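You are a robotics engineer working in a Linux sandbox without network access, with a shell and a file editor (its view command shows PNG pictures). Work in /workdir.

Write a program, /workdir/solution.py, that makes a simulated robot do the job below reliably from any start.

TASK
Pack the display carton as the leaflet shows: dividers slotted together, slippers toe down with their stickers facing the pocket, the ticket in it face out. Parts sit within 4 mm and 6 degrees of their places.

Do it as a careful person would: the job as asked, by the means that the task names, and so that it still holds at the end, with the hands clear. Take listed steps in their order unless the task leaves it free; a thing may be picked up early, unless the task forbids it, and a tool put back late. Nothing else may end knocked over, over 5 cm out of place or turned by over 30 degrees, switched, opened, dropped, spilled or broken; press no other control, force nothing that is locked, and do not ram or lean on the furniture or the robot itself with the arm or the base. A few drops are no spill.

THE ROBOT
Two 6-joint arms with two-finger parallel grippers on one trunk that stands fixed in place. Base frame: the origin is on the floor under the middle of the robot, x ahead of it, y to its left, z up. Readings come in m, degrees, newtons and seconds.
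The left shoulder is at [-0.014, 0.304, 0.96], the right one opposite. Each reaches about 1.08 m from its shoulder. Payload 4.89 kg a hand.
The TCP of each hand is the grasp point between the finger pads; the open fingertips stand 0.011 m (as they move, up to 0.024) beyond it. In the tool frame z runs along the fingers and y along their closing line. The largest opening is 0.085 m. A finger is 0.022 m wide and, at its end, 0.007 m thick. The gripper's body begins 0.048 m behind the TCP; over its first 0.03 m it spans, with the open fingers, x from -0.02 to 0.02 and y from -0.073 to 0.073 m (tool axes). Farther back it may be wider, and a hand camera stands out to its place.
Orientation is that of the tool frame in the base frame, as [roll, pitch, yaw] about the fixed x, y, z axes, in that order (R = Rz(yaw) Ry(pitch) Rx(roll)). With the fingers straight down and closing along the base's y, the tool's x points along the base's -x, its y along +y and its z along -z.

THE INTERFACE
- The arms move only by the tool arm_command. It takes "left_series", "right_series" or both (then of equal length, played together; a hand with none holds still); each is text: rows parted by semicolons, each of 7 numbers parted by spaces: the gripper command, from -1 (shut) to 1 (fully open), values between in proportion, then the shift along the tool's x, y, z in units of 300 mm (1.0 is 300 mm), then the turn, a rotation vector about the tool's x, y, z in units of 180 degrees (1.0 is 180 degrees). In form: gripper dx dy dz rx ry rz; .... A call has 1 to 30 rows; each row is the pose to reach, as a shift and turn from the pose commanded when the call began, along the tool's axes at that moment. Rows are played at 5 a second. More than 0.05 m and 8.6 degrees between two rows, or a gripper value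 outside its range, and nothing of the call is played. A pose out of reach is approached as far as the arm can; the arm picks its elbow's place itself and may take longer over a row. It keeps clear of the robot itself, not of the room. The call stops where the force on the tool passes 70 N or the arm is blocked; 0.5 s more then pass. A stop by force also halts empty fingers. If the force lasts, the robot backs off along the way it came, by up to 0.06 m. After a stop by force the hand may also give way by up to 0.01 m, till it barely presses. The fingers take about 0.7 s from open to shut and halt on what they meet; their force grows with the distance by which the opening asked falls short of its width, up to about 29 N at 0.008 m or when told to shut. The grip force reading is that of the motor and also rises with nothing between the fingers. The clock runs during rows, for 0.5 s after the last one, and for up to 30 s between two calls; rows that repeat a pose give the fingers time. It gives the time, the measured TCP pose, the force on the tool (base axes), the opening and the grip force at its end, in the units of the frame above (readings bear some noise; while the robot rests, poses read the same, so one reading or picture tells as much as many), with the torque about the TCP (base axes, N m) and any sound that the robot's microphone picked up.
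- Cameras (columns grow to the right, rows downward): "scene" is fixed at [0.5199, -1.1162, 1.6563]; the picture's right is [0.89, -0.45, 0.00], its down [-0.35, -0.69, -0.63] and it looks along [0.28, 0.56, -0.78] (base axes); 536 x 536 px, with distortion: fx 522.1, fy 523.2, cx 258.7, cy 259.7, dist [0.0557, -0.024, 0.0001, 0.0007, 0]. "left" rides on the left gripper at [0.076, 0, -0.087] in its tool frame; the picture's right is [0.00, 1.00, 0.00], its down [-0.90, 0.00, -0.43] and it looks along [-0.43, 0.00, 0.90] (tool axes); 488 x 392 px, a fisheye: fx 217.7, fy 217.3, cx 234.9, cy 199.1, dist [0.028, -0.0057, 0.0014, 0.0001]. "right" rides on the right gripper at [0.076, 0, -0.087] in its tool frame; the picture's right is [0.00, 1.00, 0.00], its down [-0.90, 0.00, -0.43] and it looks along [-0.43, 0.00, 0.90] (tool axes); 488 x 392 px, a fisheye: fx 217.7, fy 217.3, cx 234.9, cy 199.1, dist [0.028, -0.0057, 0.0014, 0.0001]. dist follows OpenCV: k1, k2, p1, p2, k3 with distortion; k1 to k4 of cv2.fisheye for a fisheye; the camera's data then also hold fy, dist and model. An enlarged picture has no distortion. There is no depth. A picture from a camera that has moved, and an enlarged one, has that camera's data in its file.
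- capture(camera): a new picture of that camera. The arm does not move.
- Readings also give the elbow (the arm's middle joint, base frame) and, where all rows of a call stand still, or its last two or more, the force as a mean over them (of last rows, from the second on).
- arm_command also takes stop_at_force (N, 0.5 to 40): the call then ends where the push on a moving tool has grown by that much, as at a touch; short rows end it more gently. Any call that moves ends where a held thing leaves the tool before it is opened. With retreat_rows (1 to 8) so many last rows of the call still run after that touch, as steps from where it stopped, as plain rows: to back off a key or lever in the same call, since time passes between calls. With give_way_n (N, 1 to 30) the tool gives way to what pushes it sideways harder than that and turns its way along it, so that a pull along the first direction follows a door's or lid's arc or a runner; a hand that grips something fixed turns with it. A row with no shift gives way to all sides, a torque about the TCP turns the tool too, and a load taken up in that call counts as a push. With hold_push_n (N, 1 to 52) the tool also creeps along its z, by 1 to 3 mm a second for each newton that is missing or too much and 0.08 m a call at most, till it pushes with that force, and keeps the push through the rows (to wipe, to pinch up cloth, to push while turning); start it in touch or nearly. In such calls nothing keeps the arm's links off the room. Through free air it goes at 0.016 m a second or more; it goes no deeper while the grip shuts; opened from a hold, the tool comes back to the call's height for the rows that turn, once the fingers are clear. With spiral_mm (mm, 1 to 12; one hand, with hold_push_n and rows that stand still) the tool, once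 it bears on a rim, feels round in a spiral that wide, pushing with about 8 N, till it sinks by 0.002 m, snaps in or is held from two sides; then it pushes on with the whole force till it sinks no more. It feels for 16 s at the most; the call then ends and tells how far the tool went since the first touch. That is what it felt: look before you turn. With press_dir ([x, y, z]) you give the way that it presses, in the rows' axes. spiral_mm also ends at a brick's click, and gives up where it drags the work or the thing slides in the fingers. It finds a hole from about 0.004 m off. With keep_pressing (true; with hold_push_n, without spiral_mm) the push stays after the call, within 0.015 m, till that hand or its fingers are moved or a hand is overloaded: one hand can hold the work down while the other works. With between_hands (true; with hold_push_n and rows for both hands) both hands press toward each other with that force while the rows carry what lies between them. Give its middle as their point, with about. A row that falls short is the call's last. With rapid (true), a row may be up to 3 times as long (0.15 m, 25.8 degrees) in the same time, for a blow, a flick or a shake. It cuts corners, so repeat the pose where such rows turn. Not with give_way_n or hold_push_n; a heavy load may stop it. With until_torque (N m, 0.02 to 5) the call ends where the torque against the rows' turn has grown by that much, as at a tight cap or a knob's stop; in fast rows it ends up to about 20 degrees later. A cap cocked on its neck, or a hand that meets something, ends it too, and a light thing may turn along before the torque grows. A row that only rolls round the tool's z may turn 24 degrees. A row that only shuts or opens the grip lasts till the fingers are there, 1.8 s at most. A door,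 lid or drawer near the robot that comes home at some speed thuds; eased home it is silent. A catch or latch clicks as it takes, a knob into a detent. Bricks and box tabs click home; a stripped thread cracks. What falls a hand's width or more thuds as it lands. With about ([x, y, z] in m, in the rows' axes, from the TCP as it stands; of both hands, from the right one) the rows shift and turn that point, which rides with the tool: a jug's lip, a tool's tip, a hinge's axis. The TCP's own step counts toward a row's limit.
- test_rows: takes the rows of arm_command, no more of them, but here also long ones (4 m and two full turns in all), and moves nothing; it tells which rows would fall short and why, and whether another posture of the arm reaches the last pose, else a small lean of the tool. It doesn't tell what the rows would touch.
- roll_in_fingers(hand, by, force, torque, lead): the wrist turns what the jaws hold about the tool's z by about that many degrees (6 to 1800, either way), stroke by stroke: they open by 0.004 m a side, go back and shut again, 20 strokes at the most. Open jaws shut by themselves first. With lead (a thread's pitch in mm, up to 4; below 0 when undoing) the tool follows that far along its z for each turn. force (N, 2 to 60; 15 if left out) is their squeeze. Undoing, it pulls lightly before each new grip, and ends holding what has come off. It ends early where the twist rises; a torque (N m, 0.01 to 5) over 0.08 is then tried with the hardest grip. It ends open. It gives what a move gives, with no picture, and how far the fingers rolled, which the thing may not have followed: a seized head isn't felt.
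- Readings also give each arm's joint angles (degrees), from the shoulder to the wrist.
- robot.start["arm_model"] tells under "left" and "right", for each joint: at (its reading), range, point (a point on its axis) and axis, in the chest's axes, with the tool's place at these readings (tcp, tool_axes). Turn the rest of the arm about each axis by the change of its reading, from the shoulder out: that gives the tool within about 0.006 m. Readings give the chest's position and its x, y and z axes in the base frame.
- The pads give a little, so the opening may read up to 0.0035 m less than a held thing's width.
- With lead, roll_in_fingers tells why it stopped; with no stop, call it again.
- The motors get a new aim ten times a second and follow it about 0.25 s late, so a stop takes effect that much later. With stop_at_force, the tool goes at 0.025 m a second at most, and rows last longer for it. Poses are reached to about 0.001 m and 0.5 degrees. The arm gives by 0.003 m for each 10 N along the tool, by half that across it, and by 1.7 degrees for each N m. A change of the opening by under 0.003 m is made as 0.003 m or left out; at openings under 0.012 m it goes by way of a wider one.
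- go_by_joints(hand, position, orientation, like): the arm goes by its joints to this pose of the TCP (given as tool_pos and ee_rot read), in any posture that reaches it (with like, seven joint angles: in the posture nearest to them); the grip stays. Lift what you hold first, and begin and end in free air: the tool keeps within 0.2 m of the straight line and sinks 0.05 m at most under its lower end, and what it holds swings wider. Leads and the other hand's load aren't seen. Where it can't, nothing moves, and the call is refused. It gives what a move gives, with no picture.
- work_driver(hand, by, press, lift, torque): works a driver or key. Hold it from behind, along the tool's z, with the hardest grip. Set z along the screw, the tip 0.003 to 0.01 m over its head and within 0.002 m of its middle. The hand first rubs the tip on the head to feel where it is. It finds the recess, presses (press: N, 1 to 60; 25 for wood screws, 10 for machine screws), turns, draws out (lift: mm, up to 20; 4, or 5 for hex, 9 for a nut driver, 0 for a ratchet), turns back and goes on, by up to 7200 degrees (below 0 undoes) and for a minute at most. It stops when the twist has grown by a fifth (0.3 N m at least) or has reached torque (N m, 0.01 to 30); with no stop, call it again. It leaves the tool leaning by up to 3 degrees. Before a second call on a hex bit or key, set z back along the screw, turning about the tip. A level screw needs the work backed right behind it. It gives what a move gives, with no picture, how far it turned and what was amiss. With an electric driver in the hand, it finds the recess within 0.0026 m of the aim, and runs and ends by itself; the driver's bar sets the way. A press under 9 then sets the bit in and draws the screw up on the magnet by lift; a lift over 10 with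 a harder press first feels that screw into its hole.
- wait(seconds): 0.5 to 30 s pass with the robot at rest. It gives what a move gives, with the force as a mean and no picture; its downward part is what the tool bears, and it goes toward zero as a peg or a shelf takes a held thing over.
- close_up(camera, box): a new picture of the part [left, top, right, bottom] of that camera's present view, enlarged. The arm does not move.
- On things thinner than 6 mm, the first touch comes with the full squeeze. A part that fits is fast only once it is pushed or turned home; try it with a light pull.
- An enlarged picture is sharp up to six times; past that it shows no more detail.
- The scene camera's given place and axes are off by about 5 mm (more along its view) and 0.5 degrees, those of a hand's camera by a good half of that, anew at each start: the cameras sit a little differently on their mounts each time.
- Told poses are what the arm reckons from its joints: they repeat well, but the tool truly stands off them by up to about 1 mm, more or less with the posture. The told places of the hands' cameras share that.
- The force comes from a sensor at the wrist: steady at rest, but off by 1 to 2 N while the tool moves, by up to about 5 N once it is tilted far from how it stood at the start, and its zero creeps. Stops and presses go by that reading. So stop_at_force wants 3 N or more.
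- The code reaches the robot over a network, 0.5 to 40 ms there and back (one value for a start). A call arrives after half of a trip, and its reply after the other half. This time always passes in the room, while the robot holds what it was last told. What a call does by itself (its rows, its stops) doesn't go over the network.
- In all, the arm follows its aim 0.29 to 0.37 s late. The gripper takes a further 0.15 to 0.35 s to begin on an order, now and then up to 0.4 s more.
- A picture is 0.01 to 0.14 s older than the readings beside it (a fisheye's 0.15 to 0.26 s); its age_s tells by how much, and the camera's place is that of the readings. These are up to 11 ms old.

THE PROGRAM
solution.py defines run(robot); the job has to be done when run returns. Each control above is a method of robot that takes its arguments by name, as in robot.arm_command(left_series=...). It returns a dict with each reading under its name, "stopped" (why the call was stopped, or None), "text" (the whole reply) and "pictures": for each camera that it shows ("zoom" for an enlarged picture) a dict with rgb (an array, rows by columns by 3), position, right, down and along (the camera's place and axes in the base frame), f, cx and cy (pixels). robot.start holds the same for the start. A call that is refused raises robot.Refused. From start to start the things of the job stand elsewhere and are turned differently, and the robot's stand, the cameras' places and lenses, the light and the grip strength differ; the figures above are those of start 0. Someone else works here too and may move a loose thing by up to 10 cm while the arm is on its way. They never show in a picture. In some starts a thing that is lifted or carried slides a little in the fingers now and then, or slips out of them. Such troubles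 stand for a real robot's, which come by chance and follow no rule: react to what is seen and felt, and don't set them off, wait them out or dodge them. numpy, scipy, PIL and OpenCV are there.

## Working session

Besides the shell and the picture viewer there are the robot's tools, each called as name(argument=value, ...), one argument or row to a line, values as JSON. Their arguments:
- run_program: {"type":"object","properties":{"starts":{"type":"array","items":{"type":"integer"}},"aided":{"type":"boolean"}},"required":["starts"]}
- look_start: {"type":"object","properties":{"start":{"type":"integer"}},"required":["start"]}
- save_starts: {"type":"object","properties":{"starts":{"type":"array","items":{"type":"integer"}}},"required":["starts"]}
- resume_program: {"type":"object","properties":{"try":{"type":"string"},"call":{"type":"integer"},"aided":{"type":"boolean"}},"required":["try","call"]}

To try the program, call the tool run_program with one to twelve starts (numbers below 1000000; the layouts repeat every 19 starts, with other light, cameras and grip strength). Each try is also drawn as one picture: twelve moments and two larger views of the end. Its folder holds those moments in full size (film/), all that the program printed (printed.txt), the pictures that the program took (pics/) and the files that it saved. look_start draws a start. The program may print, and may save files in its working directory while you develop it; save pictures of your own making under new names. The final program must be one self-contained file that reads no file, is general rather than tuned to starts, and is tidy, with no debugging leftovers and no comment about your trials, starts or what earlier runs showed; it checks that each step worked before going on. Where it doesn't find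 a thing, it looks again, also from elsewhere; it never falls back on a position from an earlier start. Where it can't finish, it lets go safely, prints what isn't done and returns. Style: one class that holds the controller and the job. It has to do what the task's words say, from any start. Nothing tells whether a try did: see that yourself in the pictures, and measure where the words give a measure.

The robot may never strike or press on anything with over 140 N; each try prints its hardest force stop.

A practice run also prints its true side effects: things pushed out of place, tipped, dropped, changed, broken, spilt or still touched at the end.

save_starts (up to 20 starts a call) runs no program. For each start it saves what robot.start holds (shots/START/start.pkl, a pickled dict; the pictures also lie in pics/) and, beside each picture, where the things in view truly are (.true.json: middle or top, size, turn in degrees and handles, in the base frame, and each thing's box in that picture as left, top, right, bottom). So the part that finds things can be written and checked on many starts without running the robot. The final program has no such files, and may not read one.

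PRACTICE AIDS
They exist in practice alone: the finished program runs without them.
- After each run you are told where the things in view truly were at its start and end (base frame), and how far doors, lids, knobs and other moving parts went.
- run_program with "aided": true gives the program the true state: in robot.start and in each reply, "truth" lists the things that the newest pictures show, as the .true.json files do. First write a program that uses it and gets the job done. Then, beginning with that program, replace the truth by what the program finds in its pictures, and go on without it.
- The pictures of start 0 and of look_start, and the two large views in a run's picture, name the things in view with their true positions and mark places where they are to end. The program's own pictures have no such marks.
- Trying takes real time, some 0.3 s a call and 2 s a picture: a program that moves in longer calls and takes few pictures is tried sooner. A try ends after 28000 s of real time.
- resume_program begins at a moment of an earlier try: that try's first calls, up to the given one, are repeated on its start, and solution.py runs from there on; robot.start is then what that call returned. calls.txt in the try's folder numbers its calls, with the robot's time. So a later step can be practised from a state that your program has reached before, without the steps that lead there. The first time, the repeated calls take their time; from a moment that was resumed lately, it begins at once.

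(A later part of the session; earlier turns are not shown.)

```bash
cd /workdir && wc -l src/*.py && grep -h "EXP ok\|SWING\|LIFTED" runs/056*85/out.txt | cut -c1-200 | tail -20; grep -h "SETBACK" runs/056*85/out.txt | grep -v "no way" | cut -c1-200; cat src/p0_head.py src/p2_things.py
```

```text
    8 src/p0_head.py
   89 src/p1_geo.py
  183 src/p2_things.py
  370 src/p3_vision.py
  201 src/p4_arm.py
  976 src/p5_control.py
 1827 total
   88 c34 LIFTED off [-2.4  0.7 -0.6] yaw -2 tilt 0 w 35
   96 c38 EXP ok ('right', 'green') -47
  116 c42 SWING 40 to -45
  121 c45 LIFTED off [13.3 25.   1.8] yaw -10 tilt 1 w 25
  130 c49 EXP ok ('left', 'pink') 30
  139 c52 SWING 23 to -75
  145 c55 LIFTED off [-0.8 10.9 -0.9] yaw 4 tilt 0 w 27
  152 c59 EXP ok ('right', 'yellow') 16
  159 c61 SWING 38 none
  167 c64 LIFTED off [22.8 13.9 -0.8] yaw -22 tilt 2 w 30
  176 c68 EXP ok ('right', 'blue') 30
  186 c70 SWING 35 none
  194 c73 LIFTED off [21.8 11.5 -1.9] yaw -21 tilt 1 w 29
  201 c77 EXP ok ('left', 'blue') 30
  245 c95 SWING 18 to -15
  251 c99 LIFTED off [ 0.1 10.9 -0.1] yaw 2 tilt 0 w 27
  258 c103 EXP ok ('left', 'yellow') 16
  271 c106 SWING -39 none
  279 c109 LIFTED off [-27.1  12.3  -1.8] yaw 23 tilt 0 w 30
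  287 c113 EXP ok ('right', 'blue') -47
  206 c79 SETBACK in approach_slipper ('left', 'pink') it is not where it was
import functools
import itertools

import cv2
import numpy as np
from scipy import ndimage
from scipy.spatial.transform import Rotation


# ---------------------------------------------------------------- the things
# Carton, rack, leaflet: origin on the bench, x to the right and y to the back of someone facing them.
# Cards: origin in the middle, x along, z up, print toward -y.
# Slippers: origin in the middle, y to the toe, z from the sole to the strap.

BENCH = 0.74
CARTON = np.array([0.1435, 0.0635, 0.085])
CARTON_FLOOR, CELL_PITCH = 0.004, 0.069
POCKET = np.array([(-0.0555, -0.0715, 0.017), (0.0555, -0.0635, 0.044)])
RACK = np.array([0.150, 0.063, 0.008])
RACK_SLOTS, RACK_SEAT, RAILS = (0.045, 0.0, -0.045), 0.077, np.array([0.14, 0.0105, 0.024])
RACK_TOP = RAILS + (0, RACK_SLOTS[0], 0)
LEAFLET_HALF_WIDTH, LEAFLET_LENGTH, LEAFLET_LEAN = 0.21, 0.297, 28
CARDS = {"long": np.array([0.1395, 0.0015, 0.038]), "short": np.array([0.0595, 0.0015, 0.038]),
         "ticket": np.array([0.05, 0.0015, 0.041])}
SLIPPER = np.array([0.031, 0.0755, 0.026])
WIDEST, TOE = np.array([(0, 0.036, 0), (0, SLIPPER[1], 0)])
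TIP_OFFSET = 0.01  # of the sole's very tip, from the middle line toward the big toe
UNSQUASHED = 0.05  # a slipper is squashed in the ratio of the opening on its heel to this
STICKER, STICKER_RADIUS = np.array([0, -0.0508, -0.0115]), 0.0128
SLIPPER_COLOURS = ("yellow", "pink", "blue", "green")
# Sections of a left slipper in mm: y, left and right edge, and for the strap its height.
SOLE = [(-73.9, -2.7, 2.1), (-71.9, -8.8, 8.8), (-67.8, -15.1, 15.2), (-59.8, -20.8, 20.7), (-50.2, -22.2, 22.5),
        (-19.9, -23.6, 21.9), (0, -26.3, 24.6), (20, -27.9, 30.5), (35, -28.9, 31.7), (43, -27.6, 30.9),
        (52, -22.1, 29.6), (61, -13.9, 26.5), (68.1, -4.4, 22.6), (72.3, 3.6, 16.3), (73.5, 7.9, 11.7)]
SOLE_LAYERS = [(1.5, 0.87, 0.96), (4, 1, 1), (16.3, 1, 1)]  # height, and shares of the width and length
STRAP = [(-0.7, -27.5, 27.5, 51.9), (36.7, -30.7, 31.9, 42.8), (48.8, -25.1, 31.4, 39.1)]
# Holds on a slipper, the surest first: y, z, the axis along which the fingers close, and how wide they open.
HOLDS = [(0.022, -0.002, 0, 0.085), (0.024, 0.013, 1, 0.085), (-0.045, -0.012, 0, 0.08), (0.022, -0.003, 2, 0.085),
         (-0.055, -0.016, 2, 0.04)]
TOE_DOWN = np.array([(-1.0, 0, 0), (0, 0, -1), (0, -1, 0)])
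LITTLE_TOE = {"left": 1, "right": -1}  # its side in the carton
WALL_GAP = 0.0023

# The parts in the leaflet's order, each with its place in the carton.
PLACES = {("long", "divider"): pose((0, 0, CARTON_FLOOR + CARDS["long"][2]))}
PLACES.update({("short", f"divider {k + 2}"): pose((k * CELL_PITCH, 0, CARTON_FLOOR + CARDS["short"][2]), turn("z", 90))
               for k in (-1, 0, 1)})
PLACES.update({(foot, SLIPPER_COLOURS[k]): pose(((k - 1.5) * CELL_PITCH, row, CARTON_FLOOR + SLIPPER[1]), TOE_DOWN)
               for foot, row, order in (("left", 0.029, (3, 2, 1, 0)), ("right", -0.029, (0, 1, 2, 3)))
               for k in order})
PLACES["ticket", "card"] = pose((0, -0.0667, 0.02 + CARDS["ticket"][2]))
SLIPPERS = [part for part in PLACES if part[0] not in CARDS]
DIVIDERS = [part for part in PLACES if part[0] in ("long", "short")]


def leaning(part, degrees):
    """A slipper in its cell, touching the wall at its little toe and leaning away from it."""
    side, rise = LITTLE_TOE[part[0]], TIP_OFFSET * np.radians(degrees)
    return pose((side * WALL_GAP, 0, rise)) @ PLACES[part] @ pivot(WIDEST, (0, 0, side), degrees)


def rim(polygon, spacing=0.005):
    """Samples round a flat face (anticlockwise): point, direction, outward direction, face normal."""
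    polygon = np.asarray(polygon, float)
    sides = np.roll(polygon, -1, 0) - polygon
    facing, rows = unit(np.cross(polygon, sides).sum(0)), []
    for start, side in zip(polygon, sides):
        count = max(2, round(np.linalg.norm(side) / spacing))
        rows += [(start + side * (k + 0.5) / count, unit(side), np.cross(unit(side), facing), facing)
                 for k in range(count)]
    return np.array(rows)


def level_rectangle(x, y, z):
    return [(-x, -y, z), (x, -y, z), (x, y, z), (-x, y, z)]


def sticker_ring(share=1.0):
    angles = np.linspace(0, 2 * np.pi, 16, endpoint=False)
    return STICKER + share * STICKER_RADIUS * np.c_[np.cos(angles), np.sin(angles), 0 * angles]


# A model is a list of parts: the outline of convex "solids" or the "rims" of faces, with the "colour"
# on the inner side of these edges (None for any) and how true to shape they are (m).

def carton_model(rough=False):
    """The rough model has no pocket, and suits a camera whose place is not yet known well."""
    inner = rim(level_rectangle(*(CARTON - (0.003, 0.003, 0))), 0.008)
    inner[:, 2] *= -1
    body, tolerance = corners(CARTON * (-1, -1, 0), CARTON), 0.001 if rough else 0.0002
    return [{"solids": [body] if rough else [body, corners(*POCKET)], "colour": "card", "tolerance": tolerance},
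            {"rims": inner, "colour": "vivid", "tolerance": tolerance}]


def rack_model():
    return [{"solids": [corners(RACK * (-1, -1, 0), RACK)], "colour": "card", "tolerance": 0.0005}]


def leaflet_model():
    sheet = corners((-LEAFLET_HALF_WIDTH, 0, 0), (LEAFLET_HALF_WIDTH, 0.002, LEAFLET_LENGTH))
    return [{"solids": [sheet @ turn("x", LEAFLET_LEAN)], "colour": "white", "tolerance": 0.002}]


def card_model(kind, colour=None):
    half = CARDS[kind]
    cuts = [(0, 0, 0)] if kind == "ticket" else [(0.003, 0, 0), (0, 0, 0.005)]
    outline = {"solids": [np.vstack([corners(cut - half, half - cut) for cut in cuts])],
               "colour": colour, "tolerance": 0.0003}
    slots = {"rims": np.array([((k * CELL_PITCH + side * 0.0048, y, half[2]), (0, 1, 0), (-side, 0, 0), (0, 0, 1))
                               for k in (-1, 0, 1) for side in (-1, 1) for y in np.linspace(-0.001, 0.001, 6)]),
             "colour": "light", "tolerance": 0.0002}
    return [outline, slots] if kind == "long" else [outline]


def card_top_model(kind):
    return [{"rims": rim(level_rectangle(*(CARDS[kind] - (0 if kind == "ticket" else 0.002, 0, 0))), 0.008),
             "colour": "light", "tolerance": 0.0004}]


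def card_points(kind):
    """Points all over the faces of a card, and points in its slots or on its print."""
    x, y, z = CARDS[kind]
    face = (np.linspace(0.004 - x, x - 0.004, 14), (-y, y), np.linspace(0.004 - z, z - 0.004, 8))
    marks = {"long": ((-CELL_PITCH, 0, CELL_PITCH), (-y, y), np.linspace(0.002, 0.03, 12)),
             "short": ([0], (-y, y), np.linspace(-0.002, -0.03, 12)),
             "ticket": (np.linspace(-0.04, 0.04, 40), [-y], np.linspace(0.012, 0.03, 8))}[kind]
    return [np.array(list(itertools.product(*spans))) for spans in (face, marks)]


def rack_seats(kind, quarter):
    """A card's poses in the rack's slots, the middle one first, turned in its plane by so many quarters."""
    half, _, height = CARDS[kind][::-1] if quarter % 2 else CARDS[kind]
    return [pose((x, y, RACK[2] + height), turn("y", 90 * quarter))
            for y in sorted(RACK_SLOTS, key=abs) for x in (RACK_SEAT, -RACK_SEAT, 0) if abs(x) + half < RAILS[0]]


def slipper_model(foot, colour, squash=1.0):
    sole = [[(x * across, y * along, z) for x in (left, right) for z, across, along in SOLE_LAYERS]
            for y, left, right in SOLE]
    arc = np.linspace(0, np.pi, 13)
    strap = [np.c_[(left + right + (right - left) * np.cos(arc)) / 2, y + 0 * arc, 15 + (top - 15) * np.sin(arc)]
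             for y, left, right, top in STRAP]
    stretch = np.array([squash if foot == "left" else -squash, 1, 1]) / 1000
    solids = [(np.vstack(piece) - (0.75, 0, 26)) * stretch for piece in (sole[:6], sole[5:7], sole[6:], strap)]
    sticker = sticker_ring(1.015) * (squash, 1, 1) - stretch * (0.75, 0, 0)
    return [{"solids": solids, "colour": colour, "tolerance": 0.0004},
            {"rims": rim(sticker), "colour": None, "tolerance": 0.0003}]


def moved_model(T, model):
    """The same model, told in another frame."""
    return [{**part, "solids": [apply(T, solid) for solid in part["solids"]]} if "solids" in part else
            {**part, "rims": part["rims"] @ T[:3, :3].T + np.outer((1, 0, 0, 0), T[:3, 3])} for part in model]


def carton_boxes(T):
    low, high = CARTON * (-1, -1, 0), CARTON
    walls = [(low, (high[0], low[1] + 0.007, high[2])), (low, (low[0] + 0.007, *high[1:])),
             ((low[0], high[1] - 0.007, 0), high), ((high[0] - 0.007, *low[1:]), high)]
    return [(T, *box) for box in (*walls, POCKET)]


@functools.cache
def carton_balls():
    """The upper and lower edges of the carton, with room for the pocket, as balls of no size."""
    outline = rim(level_rectangle(CARTON[0], -POCKET[0, 1], 0), 0.02)[:, 0]
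    return np.array([(x, y, z, 0) for x, y, _ in outline for z in (0, CARTON[2])])


def rack_boxes(T):
    return [(T, RACK * (-1, -1, 0), RACK), *((T @ pose((0, y, 0)), RAILS * (-1, -1, 0), RAILS) for y in RACK_SLOTS)]


def body_boxes(part, T):
    """A part at its pose as boxes (pose, low, high)."""
    if part[0] in CARDS:
        return [(T, -CARDS[part[0]], CARDS[part[0]])]
    return [(T, np.array(low), np.array(high)) for low, high in (
        ((-0.015, -0.074, -0.026), (0.015, 0, -0.009)), ((-0.0225, -0.064, -0.026), (0.0225, 0.074, -0.009)),
        ((-0.031, 0, -0.026), (0.031, 0.055, 0.008)), ((-0.02, 0, 0), (0.02, 0.048, 0.026)))]


def body_balls(part):
    """A part as balls (x, y, z, radius) in its own frame."""
    if part[0] in CARDS:
        x, _, z = CARDS[part[0]] - 0.003
        return np.array([(a, 0, b, 0.003) for a in np.linspace(-x, x, 9) for b in (-z, 0, z)])
    sole = [(x, y, -0.017, 0.009) for y, half in ((-0.066, 0), (-0.05, 0.014), (-0.02, 0.014), (0.04, 0.022),
                                                  (0.066, 0.01)) for x in (-half, half)]
    return np.array([*sole, (0, 0.012, 0, 0.026), (0, 0.036, -0.004, 0.022)])
```

```bash
cd /workdir && sed -n 1,520p src/p5_control.py
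```

```text
# ---------------------------------------------------------------- controller and job

ON_BENCH = pose((0, 0, BENCH))
WORK_AREA = np.array([(0.55, -1.0), (1.2, 0.16)])
WIDE, FOR_HEEL, AMONG_HEELS, FOR_CARTON, FOR_CARD, SHUT = 0.085, 0.058, 0.05, 0.032, 0.022, 0.0
CARD_HELD, HEEL_HELD, SLIPPER_HELD = (0.001, 0.006), (0.018, 0.048), (0.004, 0.066)
LEVEL_SPREAD, FREE_SPREAD = (0.007, 0.007, 0.0005, 0, 0, 4), (0.006, 0.008, 0.006, 8, 12, 6)
CARD_SPREAD = (0.006, 0.005, 0.004, 6, 3, 3)
MOUNT_PLAY = {"right": (0.003, 0.003, 0.006, 0.3, 0.3, 0.3), "scene": (0.006, 0.006, 0.008, 0.5, 0.5, 0.5)}
SET_LEAN, REST_LEAN = 5.5, {"left": 2.0, "right": 2.2}
SET_SHIFT = {"left": (0, 0.0016, 0.0013), "right": (0, 0.0008, 0.0013)}  # opening fingers draw a slipper forward
TOE_CREEP = 0.0065  # how far the toe end of a standing slipper shifts as its heel is squeezed
SWING_RADIUS = 0.125  # from the heel of a lying slipper to the point it turns about when the heel is pushed aside
SLANTS = (45, 52, 38, 60, 31, 70)
EASY_REACH = 0.882
WELL_PLACED, PLACED = (0.0031, 5.0), (0.0035, 5.6)
TRIES = 7
Setback = RuntimeError  # a step did not work; the job looks again and retries


class Packer:
    """Packs the carton with the right hand, guided by its camera and the scene camera."""

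    def __init__(self, robot):
        self.robot, self.reading = robot, dict(robot.start)
        self.setbacks = (Setback, robot.Refused, ValueError, cv2.error)
        self.arms = {side: read_arm(robot.start, side) for side in ("left", "right")}
        self.asked = {side: WIDE for side in self.arms}
        self.lenses = robot.start["pictures"]
        self.mounts = {camera: np.eye(4) for camera in self.lenses}
        self.gains = {}
        self.overview = []
        self.bench = (np.eye(4), np.array([WORK_AREA[0, 0], -1.2, 0]), np.array([1.5, 1.5, BENCH]))
        self.scene = self.carton = self.rack = self.leaflet = None
        self.loose = {}     # part: pose in the room
        self.packed = {}    # part: pose in the carton
        self.held = {}      # part: pose in the right hand
        self.troubles = {}  # part: its last setback
        self.tries = dict.fromkeys(PLACES, 0)
        self.bad_grasps = []

    # ------------------------------------------------------------ moving

    def tool(self, side="right"):
        return pose(self.reading[side + "_tool_pos"], turn("xyz", self.reading[side + "_ee_rot"]))

    def opening(self, side="right"):
        return self.reading[side + "_opening"]

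    def play(self, poses, side="right", **options):
        """Plays tool poses as rows. Gives the reason for a stop, or None."""
        origin = self.tool(side)
        for first in range(0, len(poses), 30):
            steps = [inverse(origin) @ goal for goal in poses[first:first + 30]]
            rows = [np.r_[2 * self.asked[side] / WIDE - 1, step[:3, 3] / 0.3, to_vector(step[:3, :3]) / np.pi]
                    for step in steps]
            series = "; ".join(" ".join(f"{number:.6f}" for number in row) for row in rows)
            self.reading.update(self.robot.arm_command(**{side + "_series": series}, **options))
            if self.reading["stopped"]:
                return self.reading["stopped"]
            origin = origin @ steps[-1]
        return None

    def line(self, *goals, side="right", pace=0.03, **options):
        """Moves straight from goal to goal. Gives the reason for a stop, or None."""
        poses = [self.tool(side)]
        for goal in goals:
            count = int(np.max(apart(poses[-1], goal) / (pace, 6))) + 1
            poses += [blend(poses[-1], goal, share / count) for share in [*range(1, count), count - 0.25, count]]
        return self.play(poses[1:] + poses[-1:], side, **options)

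    def lower(self, *goals):
        """Feels its way down from goal to goal, going on after a touch or two. Tells whether it arrived."""
        for _ in range(3):
            ahead = [goal for goal in goals[:-1] if goal[2, 3] < self.tool()[2, 3]]
            self.line(*ahead, goals[-1], stop_at_force=4)
            if near(self.tool(), goals[-1], 0.0035, 3):
                return True
        return False

    def grip(self, opening, side="right"):
        self.asked[side] = min(opening, WIDE)
        if self.play([self.tool(side)], side):
            self.play([self.tool(side)] * 4, side)

    def obstacles(self, *without):
        """All that is known to stand in the way, as boxes, less the named things."""
        things = {"bench": [self.bench], "unseen": [(ON_BENCH, (0.6, WORK_AREA[1, 1] + 0.1, 0), (1.5, 1.5, 0.15))]}
        if self.leaflet is not None:
            things["leaflet"] = [(self.leaflet @ pose(R=turn("x", -LEAFLET_LEAN)), (-LEAFLET_HALF_WIDTH, -0.003, 0),
                                  (LEAFLET_HALF_WIDTH, 0.1, LEAFLET_LENGTH))]
        if self.rack is not None:
            things["rack"] = rack_boxes(self.rack)
        if self.carton is not None:
            things["carton"] = carton_boxes(self.carton)
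            things.update({part: body_boxes(part, self.carton @ T) for part, T in self.packed.items()})
        things.update({part: body_boxes(part, T) for part, T in self.loose.items()})
        return [box for name, boxes in things.items() if name not in without for box in boxes]

    def screens(self, *without):
        """The boxes that may hide the named things. What lies deep in the carton counts as hidden."""
        boxes = self.obstacles("bench", "leaflet", *without)
        boxes += [box for part, T in self.held.items() for box in body_boxes(part, self.tool() @ T)]
        if "carton" not in without:
            boxes.append((self.carton, CARTON * (-1, -1, 0), CARTON - (0, 0, 0.007)))
        return boxes

    def room_for(self, tools, opening, boxes, spare=1.0):
        """The least gap that hand and arm keep to the boxes at these poses; -1 if one is out of reach."""
        balls = []
        for tool in tools:
            joints = joints_for(self.arms["right"], tool, spare)
            if joints is None:
                return -1
            balls += [moved_balls(tool, hand_balls(opening)), link_balls(forward(self.arms["right"], joints)[1])]
        return clearance(np.vstack(balls), boxes)

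    def travel(self, goal, side="right"):
        """Goes to a pose by the joints, lifting the arm as little as keeps it clear."""
        arm, boxes = self.arms[side], self.obstacles()
        start, end = joints_for(arm, self.tool(side), -1), joints_for(arm, goal, 0.3)
        if start is None or end is None:
            raise Setback("a pose is out of reach")
        loads = [moved_balls(T, body_balls(part)) for part, T in self.held.items() if side == "right"]
        hand = np.vstack([hand_balls(self.opening(side)), hand_balls(self.asked[side]), *loads])
        shoulder = np.eye(6)[1]
        for first, last in sorted(itertools.product((0, 3, 6, 10, 15, 24), repeat=2), key=sum):
            stops = [start, start - first * shoulder, end - last * shoulder, end]
            rows = [forward(arm, start)] + [row for a, b in itertools.pairwise(stops) if np.any(a != b)
                                            for row in joint_rows(arm, a, b)]
            gaps = clearance(np.array([np.vstack([moved_balls(T, hand), link_balls(p)]) for T, p in rows]), boxes)
            way = np.cumsum([0] + [apart(a, b) @ (1, 0.001) for (a, _), (b, _) in itertools.pairwise(rows)])
            needed = np.minimum(gaps[0] + 0.15 * way, gaps[-1] + 0.15 * (way[-1] - way)).clip(max=0.028) - 0.006
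            if np.all(gaps >= needed):
                break
        else:
            raise Setback("there is no free way")
        stopped = self.play([T for T, _ in rows[1:]] + [goal], side)
        if stopped or not near(self.tool(side), goal, 0.006, 3):
            raise Setback(f"the arm did not arrive ({stopped})")

    # ------------------------------------------------------------ looking

    def arm_boxes(self, tool):
        """What the robot hides from a camera with its right hand at this pose."""
        arm = self.arms["right"]
        joints = joints_for(arm, tool, 0)
        links = [] if joints is None else link_balls(forward(arm, joints)[1])
        return (hand_boxes(tool, self.opening()) + hand_boxes(self.tool("left"), self.opening("left"))
                + [(pose(ball[:3]), -ball[3], ball[3]) for ball in links])

    def picture(self, points, camera="right"):
        """An enlarged picture of the part of a camera's view that holds the points."""
        lens = self.lenses[camera]
        eye = told_pose(lens) if camera == "scene" else self.tool(camera) @ HAND_CAMERA
        box = box_around(lens, apply(inverse(eye @ self.mounts[camera]), points))
        shot = self.robot.close_up(camera=camera, box=box)["pictures"]["zoom"]
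        rgb = shot["rgb"].astype(np.float32) / 255
        if camera not in self.gains:
            self.gains[camera] = white_balance(rgb)
        return {"camera": camera, "rgb": rgb * self.gains[camera], "overexposed": ramp(rgb, 0.94, 0.98),
                "pose": told_pose(shot) @ self.mounts[camera], "f": shot["f"], "maps": {},
                "centre": np.array([shot["cx"], shot["cy"]]), "hands": self.arm_boxes(self.tool())}

    def face(self, points, distance, spin, lean):
        """Takes the hand camera to where it sees the points, and tells whether there is such a place."""
        target = points.mean(0)
        outward = heading(target - self.arms["right"]["points"][0])
        for more, farther in itertools.product((0, 10, 20, 30, 40), (0, 0.05, 0.1)):
            tool = viewpoint(target, pointing(spin + outward, lean + more, outward), distance + farther)
            if self.room_for([tool], WIDE, self.obstacles()) > 0.025:
                self.travel(tool)
                return True
        return False

    def view(self, points, distance, spin=0, lean=0):
        if not self.face(points, distance, spin, lean):
            raise Setback("there is no place to look from")
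        return self.picture(points)

    def survey(self):
        """Pictures of the whole work area, each time from somewhat different places."""
        shift = 0.04 * np.sin(self.reading["t"]) if self.overview else 0
        self.overview = [self.view(corners((0.58, y - 0.2, BENCH), (1.19, y + 0.2, BENCH)), 0.47, spin, 10)
                         for y, spin in ((-0.72 + shift, 20), (-0.42 + shift, 0), (-0.12 + shift, -20))]

    def view_all_round(self, points):
        return [self.picture(points) for spin, lean in ((0, 30), (80, 0), (0, -40), (-80, 0))
                if self.face(points, 0.27, spin, lean)]

    def find_bench_edge(self):
        points = np.dstack(np.meshgrid(np.arange(WORK_AREA[0, 0], 0.75, 0.002), np.arange(-0.85, 0, 0.02), BENCH))
        bare = np.mean(best_colour(self.overview, ["bench"], points), axis=0) > 0.4
        self.bench[1][0] = points[0, bare.argmax(), 0] - 0.004

    def best_match(self, name, model, guesses, pictures, least, **options):
        for T, quality, _ in best_first(fit(model, T, pictures, LEVEL_SPREAD, 0.014, **options) for T in guesses):
            if quality > least:
                return raised(T, BENCH - T[2, 3])
        raise Setback(f"the {name} is not found")

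    def carton_points(self):
        return apply(self.carton, corners(-CARTON * (1, 1, 0) - (0.015, 0.015, 0), CARTON + 0.015))

    def find_carton(self):
        model, options = carton_model(rough=True), {"camera": "right", "play": MOUNT_PLAY["right"]}
        guesses = search(model[0], ON_BENCH, self.overview, *WORK_AREA, range(-178, 0, 8))
        self.carton = self.best_match("carton", model, guesses, self.overview, 0.45, **options)
        front = self.view(self.carton_points(), 0.25, 0, 28)
        self.carton = self.best_match("carton", model, [self.carton], [front], 0.45, **options)
        lettering = [(side * x, -CARTON[1], z) for side in (-1, 1)
                     for x in np.linspace(0.07, 0.125, 30) for z in np.linspace(0.034, 0.058, 12)]
        if colour_share(front, "orange", apply(self.carton, lettering)) > 0.8:
            self.carton = self.carton @ pose(R=turn("z", 180))
        return front

    def carton_seen(self, pictures):
        """Updates the carton's pose from pictures, and tells whether it is about where it was."""
        dividers = [part for part in DIVIDERS if part in self.packed]
        model = carton_model() + [moved_model(PLACES[part], card_top_model(part[0]))[0] for part in dividers]
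        screens = self.screens("carton", *dividers)
        T, quality, _ = fit(model, self.carton, pictures, (0.003, 0.003, 0.0003, 0, 0, 1.5), 0.008, screens)
        if quality > 0.55:
            self.carton = raised(T, (BENCH - T[2, 3]) / 2)
        return quality > 0.55

    def follow_carton(self, pictures):
        if not self.carton_seen(pictures):
            raise Setback("the carton is not where it was")

    def spot_carton(self):
        """Follows the carton by the scene camera alone, also where it has been moved."""
        picture = self.picture(apply(self.carton, corners((-0.26, -0.18, 0), (0.26, 0.18, 0.1))), "scene")
        model, middle = carton_model(), self.carton[:2, 3]
        guesses = search(model[0], self.carton, [picture], middle - 0.12, middle + 0.12, range(-40, 41, 8))
        fits = (fit(model, T, [picture], LEVEL_SPREAD, 0.014,
                    [box for part in self.packed for box in body_boxes(part, T @ PLACES[part])])
                for T in (self.carton, *guesses))
        T, quality, _ = first_good(fits)
        if quality > 0.5:
            self.carton = T

    def calibrate(self, camera, pictures, spread, reach):
        """Finds from its views of the carton how a camera sits on its mount. Gives the correction."""
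        fits = (fit(carton_model(), self.carton, pictures, spread, reach, self.screens("carton"),
                    camera=camera, play=MOUNT_PLAY[camera], seed=seed) for seed in range(12))
        self.carton, quality, correction = best_first(fits)[0]
        if quality < 0.6:
            raise Setback(f"the {camera} camera's views of the carton do not agree")
        self.mounts[camera] = self.mounts[camera] @ correction
        return correction

    def lost(self, parts=PLACES):
        return [part for part in parts if part not in self.packed and part not in self.loose]

    def find_cards(self):
        """Finds the rack, and reads which card stands in which of its seats."""
        guesses = search(rack_model()[0], ON_BENCH, self.overview, *WORK_AREA, range(-178, 0, 8))
        guesses = [T for T in guesses if apart(T, self.carton)[0] > 0.12]
        self.rack = self.best_match("rack", rack_model(), guesses, self.overview, 0.5)
        points = apply(self.rack, corners((-0.155, -0.06, 0.04), (0.155, 0.06, 0.09)))
        pictures = [self.view(points, 0.25, -90), self.view(points, 0.24, 0, 18)]
        missing = [part for part in self.lost() if part[0] in CARDS]
        height, spread = CARDS["long"][2], (0.005, 0.002, 0.0005, 0, 0, 1)
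< truncated lines 266-274 >
...             kind = "long" if x == 0 else "short" if blue < 0.76 * red else "ticket"
                seat = self.rack @ pose((x, y, RACK[2] + CARDS[kind][2]))
                T, quality, _ = fit(card_top_model(kind), seat, pictures, spread, 0.008)
                part = next((part for part in missing if part[0] == kind), None)
                if part and quality > 0.55:
                    self.loose[part] = T
                    missing.remove(part)

    def match_card(self, part, pictures, guesses, least=0.75, anyhow=True):
        """Looks for a card at the guessed poses, then lying anyhow. Tells whether it is found."""
        self.loose.pop(part, None)
        kind, screens, solid, tried = part[0], self.screens(), self.obstacles("rack") + self.screens("rack"), []

        def fits():
            for guess in itertools.chain(guesses, (T for p in pictures if anyhow for T in card_guesses(kind, p))):
                if not any(near(guess, other, 0.006, 6) for other in tried):
                    tried.append(guess)
                    T, quality, _ = fit(card_model(kind)[:1], guess, pictures, CARD_SPREAD, 0.016, screens)
                    free = clearance(moved_balls(T, body_balls(part)), solid) > -0.008
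                    yield T, free * quality * face_shown(kind, T, pictures, grown(screens, 0.004))

        T, quality = first_good(fits(), 0.85)
        if quality > least:
            self.loose[part] = right_way_round(kind, T, pictures, screens, guesses[0])
        return part in self.loose

    def look_at_card(self, part, T):
        reach = np.linalg.norm(CARDS[part[0]]) + 0.02
        points = T[:3, 3] + corners((-reach, -reach, -0.02), (reach, reach, 0.02))
        return self.match_card(part, self.view_all_round(points), [T])

    def find_cards_again(self):
        """Checks on the loose cards, and looks for the lost ones, which may lie anyhow round the rack."""
        pictures = self.view_all_round(apply(self.rack, corners((-0.22, -0.1, 0), (0.22, 0.16, 0.06))))
        cards = [part for part in PLACES if part[0] in CARDS]
        for part in [part for part in cards if part in self.loose]:
            self.match_card(part, pictures, [self.loose[part]], anyhow=False)
        for part in self.lost(cards):
            half, _, height = CARDS[part[0]]
            standing = [self.rack @ pose((x * (RAILS[0] - half), y, RACK[2] * (y < RACK[1]) + height))
                        for y in np.linspace(-1, 2.5, 8) * RACK_SLOTS[0] for x in np.linspace(-1, 1, 7)]
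            for views in (pictures, self.overview):
                if self.match_card(part, views, standing, 0.55) and self.look_at_card(part, self.loose[part]):
                    break

    def see_again(self, part, pictures):
        """Updates the pose of a loose slipper, or forgets it where the pictures no longer show it there."""
        before = self.loose.pop(part)
        seen, quality, _ = fit(slipper_model(*part), before, pictures, LEVEL_SPREAD, 0.012, self.screens())
        if quality > 0.6:
            self.loose[part] = seen
        return part in self.loose

    def find_slippers(self):
        """Finds the slippers that lie on their soles. Where a sticker is hidden, the shape tells the foot."""
        for part in [part for part in SLIPPERS if part in self.loose]:
            self.see_again(part, self.overview)
        screens, matches = self.screens(), []
        for part in self.lost(SLIPPERS):
            model = slipper_model(*part)
            for guess in search(model[0], raised(ON_BENCH, SLIPPER[2]), self.overview, *WORK_AREA):
                T, quality, _ = fit(model, guess, self.overview, LEVEL_SPREAD, 0.014, screens)
                foot = read_sticker(T, self.overview, screens)
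                if quality > 0.68 and foot in (part[0], None):
                    matches.append((quality + (foot is not None), part, T))
        for _, part, T in sorted(matches, key=lambda match: -match[0]):
            if part not in self.loose and all(apart(T, other)[0] > 0.035 for other in self.loose.values()):
                self.loose[part] = T

    def find_fallen(self, part):
        """Looks from all sides for a slipper that may lie any way up, or on something."""
        known = grown(self.obstacles("bench"), 0.004)
        body = coloured_body(self.overview, part[1], (*WORK_AREA[0], BENCH), (*WORK_AREA[1], BENCH + 0.16), 0.01, known)
        if body is not None:
            points = corners(*[(*(body.mean(0)[:2] + side), BENCH + 0.08 + side * 0.7) for side in (-0.12, 0.12)])
            pictures = self.view_all_round(points)
            body = coloured_body(pictures, part[1], points[0], points[-1], 0.004, known)
        if body is not None:
            model, screens = slipper_model(*part), self.screens()
            fits = [fit(model, T, pictures, FREE_SPREAD, 0.025, screens) for T in poses_along(body)]
            fits = [fit(model, T, pictures, FREE_SPREAD, 0.01, screens) for T, _, _ in best_first(fits)[:4]]
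            T, quality, _ = best_first(fits)[0]
            twins = [self.carton @ place for place in self.packed.values()] + list(self.loose.values())
            if quality > 0.6 and not any(near(T, twin, 0.025, 30) for twin in twins):
                self.loose[part] = T

    def set_up(self):
        """Finds all things, and how the cameras sit on their mounts."""
        self.travel(pose((0.45, 0.5, 1.1), DOWN), "left")
        scene = self.scene = self.picture(corners((*WORK_AREA[0], BENCH), (*WORK_AREA[1], BENCH + 0.15)), "scene")
        guesses = search(leaflet_model()[0], ON_BENCH, [scene], *WORK_AREA, range(-122, -57, 4), 0.01)
        self.leaflet = self.best_match("leaflet", leaflet_model(), guesses, [scene], 0.35)
        self.survey()
        pictures = [self.find_carton()] + [self.view(self.carton_points(), 0.3, spin, 15) for spin in (70, -70)]
        correction = self.calibrate("right", pictures, (0.005, 0.005, 0, 0, 0, 1), 0.016)
        for picture in self.overview:
            picture["pose"] = picture["pose"] @ correction
        self.find_bench_edge()
        self.find_cards()
        pictures = [self.picture(self.carton_points(), "scene")]
        scene["pose"] = scene["pose"] @ self.calibrate("scene", pictures, (0,) * 6, 0.035)
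        guesses = [self.leaflet @ pose((x, y, 0)) for x in (-0.018, 0, 0.018) for y in (-0.04, -0.02, 0, 0.02)]
        self.leaflet = self.best_match("leaflet", leaflet_model(), guesses, [scene, *self.overview], 0.3,
                                       screens=self.screens())
        self.find_slippers()

    # ------------------------------------------------------------ taking

    def lift(self, part):
        """Lifts the held part out of the rack or the carton, or off the bench."""
        T = self.tool() @ self.held[part]
        clear = BENCH + (0.115 if part[0] in CARDS else 0.184 if self.in_carton(T) else 0)
        height = max(clear - moved_balls(T, body_balls(part))[:, 2].min(), 0.04 * (part in SLIPPERS))
        goal = raised(self.tool(), height)
        if self.line(goal, pace=0.02) and (not self.still_holding() or self.line(goal, pace=0.02)):
            raise Setback("it did not come up")

    def failed_before(self, tool):
        return any(near(tool, bad, 0.005, 5) for bad in self.bad_grasps)

    def close_on(self, part, T, grasp, widths, slack=0.004):
        """Moves in on a part at T, shuts the fingers, and checks that they hold something of its width."""
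        self.bad_grasps.append(T @ grasp)
        if self.line(T @ grasp, stop_at_force=8) and not near(self.tool(), T @ grasp, slack, 3):
            raise Setback("the fingers met something on their way in")
        self.grip(SHUT)
        if not widths[0] < self.opening() < widths[1]:
            raise Setback("the fingers did not get hold of it")
        del self.loose[part], self.bad_grasps[-1]
        self.held[part] = squared_up(inverse(self.tool()) @ T)

    def card_grasp(self, part):
        """A grasp on the top edge of a loose card by which it can be put into its place; or None."""
        kind, T, place = part[0], self.loose[part], self.carton @ PLACES[part]
        along, over = {"long": (0.02, 0), "short": (0.025, 0), "ticket": (0, 0.009)}[kind]
        there = self.obstacles("carton", part, *self.packed)
        here = there if self.askew(part) else self.obstacles(part)
        for slant, spin in itertools.product((0, 10, 20, -10, -20), (0, 180)):
            grasp = pose(R=turn("z", spin)) @ pose((-along, 0, CARDS[kind][2] + over), pointing(0, slant))
            if all(self.room_for([at @ grasp, backed(at @ grasp, 0.05), raised(at @ grasp, 0.1)], FOR_CARD, boxes)
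                   > 0.003 for at, boxes in ((T, here), (place, there))):
                return grasp
        return None

    def take_card(self, part):
        for _ in range(9):
            grasp = self.card_grasp(part)
            if grasp is not None:
                self.asked["right"] = FOR_CARD
                self.travel(backed(self.loose[part] @ grasp, 0.05))
                return self.close_on(part, self.loose[part], grasp, CARD_HELD)
            plan = self.pinch_for(part, self.loose[part], 0.002)
            if not self.look_at_card(part, self.pick_up_card(part, *plan) if plan else self.slide_card(part)):
                raise Setback("it is not where it was left")
        raise Setback("its top edge cannot be gripped")

    def seat_for(self, part, held, quarters=(0, 1, 3, 2)):
        """A free seat in the rack into which a card that is held like this can be put; or None."""
        boxes, others = self.obstacles(part), self.obstacles(part, "rack", "bench")
        for seat, spin in ((seat, spin) for k in quarters for seat in rack_seats(part[0], k) for spin in (0, 180)):
            T = self.rack @ pose(seat[:3, 3], turn("z", spin) @ seat[:3, :3])
            tool = T @ inverse(held)
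            if (tool[2, 2] < -0.3 and clearance(moved_balls(T, body_balls(part)), others) > 0.012
                    and self.room_for([tool, backed(tool, 0.06), raised(tool, 0.1)], FOR_CARD, boxes) > 0.004):
                return T
        return None

    def pinch_for(self, part, T, margin):
        """A pinch on a card at T, and a seat in the rack for it then, upright if may be; or None."""
        boxes, (pinches, balls) = self.obstacles(part), card_pinches(part[0])
        gaps = clearance(balls, [(inverse(T) @ at, low, high) for at, low, high in boxes])
        free = list(itertools.islice((
            (G, opening, held) for (G, opening, held), gap in zip(pinches, gaps)
            if gap > margin and not self.failed_before(T @ G)
            and self.room_for([backed(T @ G, by) for by in (0, 0.025, 0.05)]
                              + [raised(T @ G, up) for up in (0.03, 0.06, 0.12)], opening, boxes) > margin), 150))
        for quarters, pinch in itertools.product(([0], [1, 3]), free):
            seat = self.seat_for(part, pinch[2], quarters)
            if seat is not None:
                return *pinch, seat
        return None

    def pick_up_card(self, part, grasp, opening, held, seat):
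        """Pinches a fallen card and stands it in the rack. Gives its pose there."""
        T, self.asked["right"] = self.loose[part], opening
        self.travel(backed(T @ grasp, 0.05))
        self.close_on(part, T, grasp, (CARD_HELD[0], opening))
        self.held[part] = held
        self.lift(part)
        self.stand_in_rack(part, seat)
        return seat

    def stand_in_rack(self, part, seat):
        """Stands the held card in a seat of the rack, feeling for the slot."""
        station, half = raised(seat, 0.1), CARDS[part[0]] + 0.03
        if not self.measure_near(part, station, apply(station, corners(-half, half))) and not self.still_holding():
            raise Setback("it has left the fingers")
        tool = seat @ inverse(self.held[part])
        if self.room_for([tool], FOR_CARD, self.obstacles(), 0.3) < 0:
            tool = raised(tool, 0.01)
        self.travel(raised(tool, 0.1))
        for aside in (0, 0.0015, -0.0015, 0.003, -0.003, 0):
            self.line(raised(tool @ pose((0, aside, 0)), 0.03))
            if self.lower(raised(tool @ pose((0, aside / 2, 0)), 0.002)):
                break
        self.release(FOR_CARD)
        self.loose[part] = seat
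        self.line(backed(self.tool(), 0.06))

    def slide_for(self, part):
        """Where to press on a fallen card, and where to slide it: up onto the rack, or till it can be pinched."""
        T, balls, boxes = self.loose[part], body_balls(part), self.obstacles(part)
        on_rack = bool(moved_balls(T, balls)[:, 2].max() > BENCH + RAILS[2] - 0.002)
        bearer, low, high = (self.rack, -RACK_TOP, RACK_TOP) if on_rack else self.bench
        level = frame((*T[:2, 3], BENCH + on_rack * RAILS[2] + 0.0015), T[:3, :3].T * [(1, 1, 0), (0, 0, 1), (1, 1, 0)])
        uphill, others = -np.sign(T[2, 1]) * T[:3, 1] * (1, 1, 0), self.obstacles(part, "bench", *["rack"] * on_rack)
        slope = np.linalg.norm(uphill)
        presses = [pose(T[:3, 3] + (0, 0, fingertip(0)), pointing(spin)) for spin in (0, 45, -45, 90, -90)]
        for length, angle in itertools.product(np.arange(0.015, 0.2, 0.01), range(0, 360, 15)):
            shift = turn("z", angle) @ self.rack[:3, 0] * length
            way = [pose(share * shift) for share in np.linspace(0, 1, 13)]
            gaps = clearance(np.array([moved_balls(step @ level, balls) for step in way]), others)
            middle = apply(inverse(bearer), T[:3, 3] + shift)
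            if (slope < min(shift @ uphill / length + 0.1, 0.55) and gaps.min() > min(gaps[0], 0.004) - 0.001
                    and np.minimum(middle - low, high - middle)[:2].min() > 0.008):
                press = next((tool for tool in presses if self.room_for(
                    [step @ raised(tool, 0.012) for step in way[::6]], SHUT, boxes) > 0.003), None)
                if press is not None and (slope > 0.15 or self.pinch_for(part, way[-1] @ level, 0.004)):
                    return press, way[-1] @ level
        raise Setback("there is no way to grip it")

    def slide_card(self, part):
        """Presses on the middle of a fallen card with the fingertips and slides it. Gives its pose then."""
        press, goal = self.slide_for(part)
        self.asked["right"] = SHUT
        self.travel(raised(press, 0.07))
        self.line(raised(press, 0.014))
        self.line(raised(press, -0.003), pace=0.001, stop_at_force=3)
        shift = pose((goal[:3, 3] - press[:3, 3]) * (1, 1, 0))
        self.line(self.tool(), self.tool(), shift @ self.tool(), pace=0.003, hold_push_n=5)
        self.line(raised(self.tool(), 0.07))
        return goal

    def packing_grasp(self, part, T=None, slants=SLANTS):
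        """A heel grasp by which a slipper, if need be one lying at T, can be put into its cell; or None."""
        place, boxes = self.carton @ PLACES[part], self.obstacles(part)
        for grasp in map(heel_grasp, slants):
```

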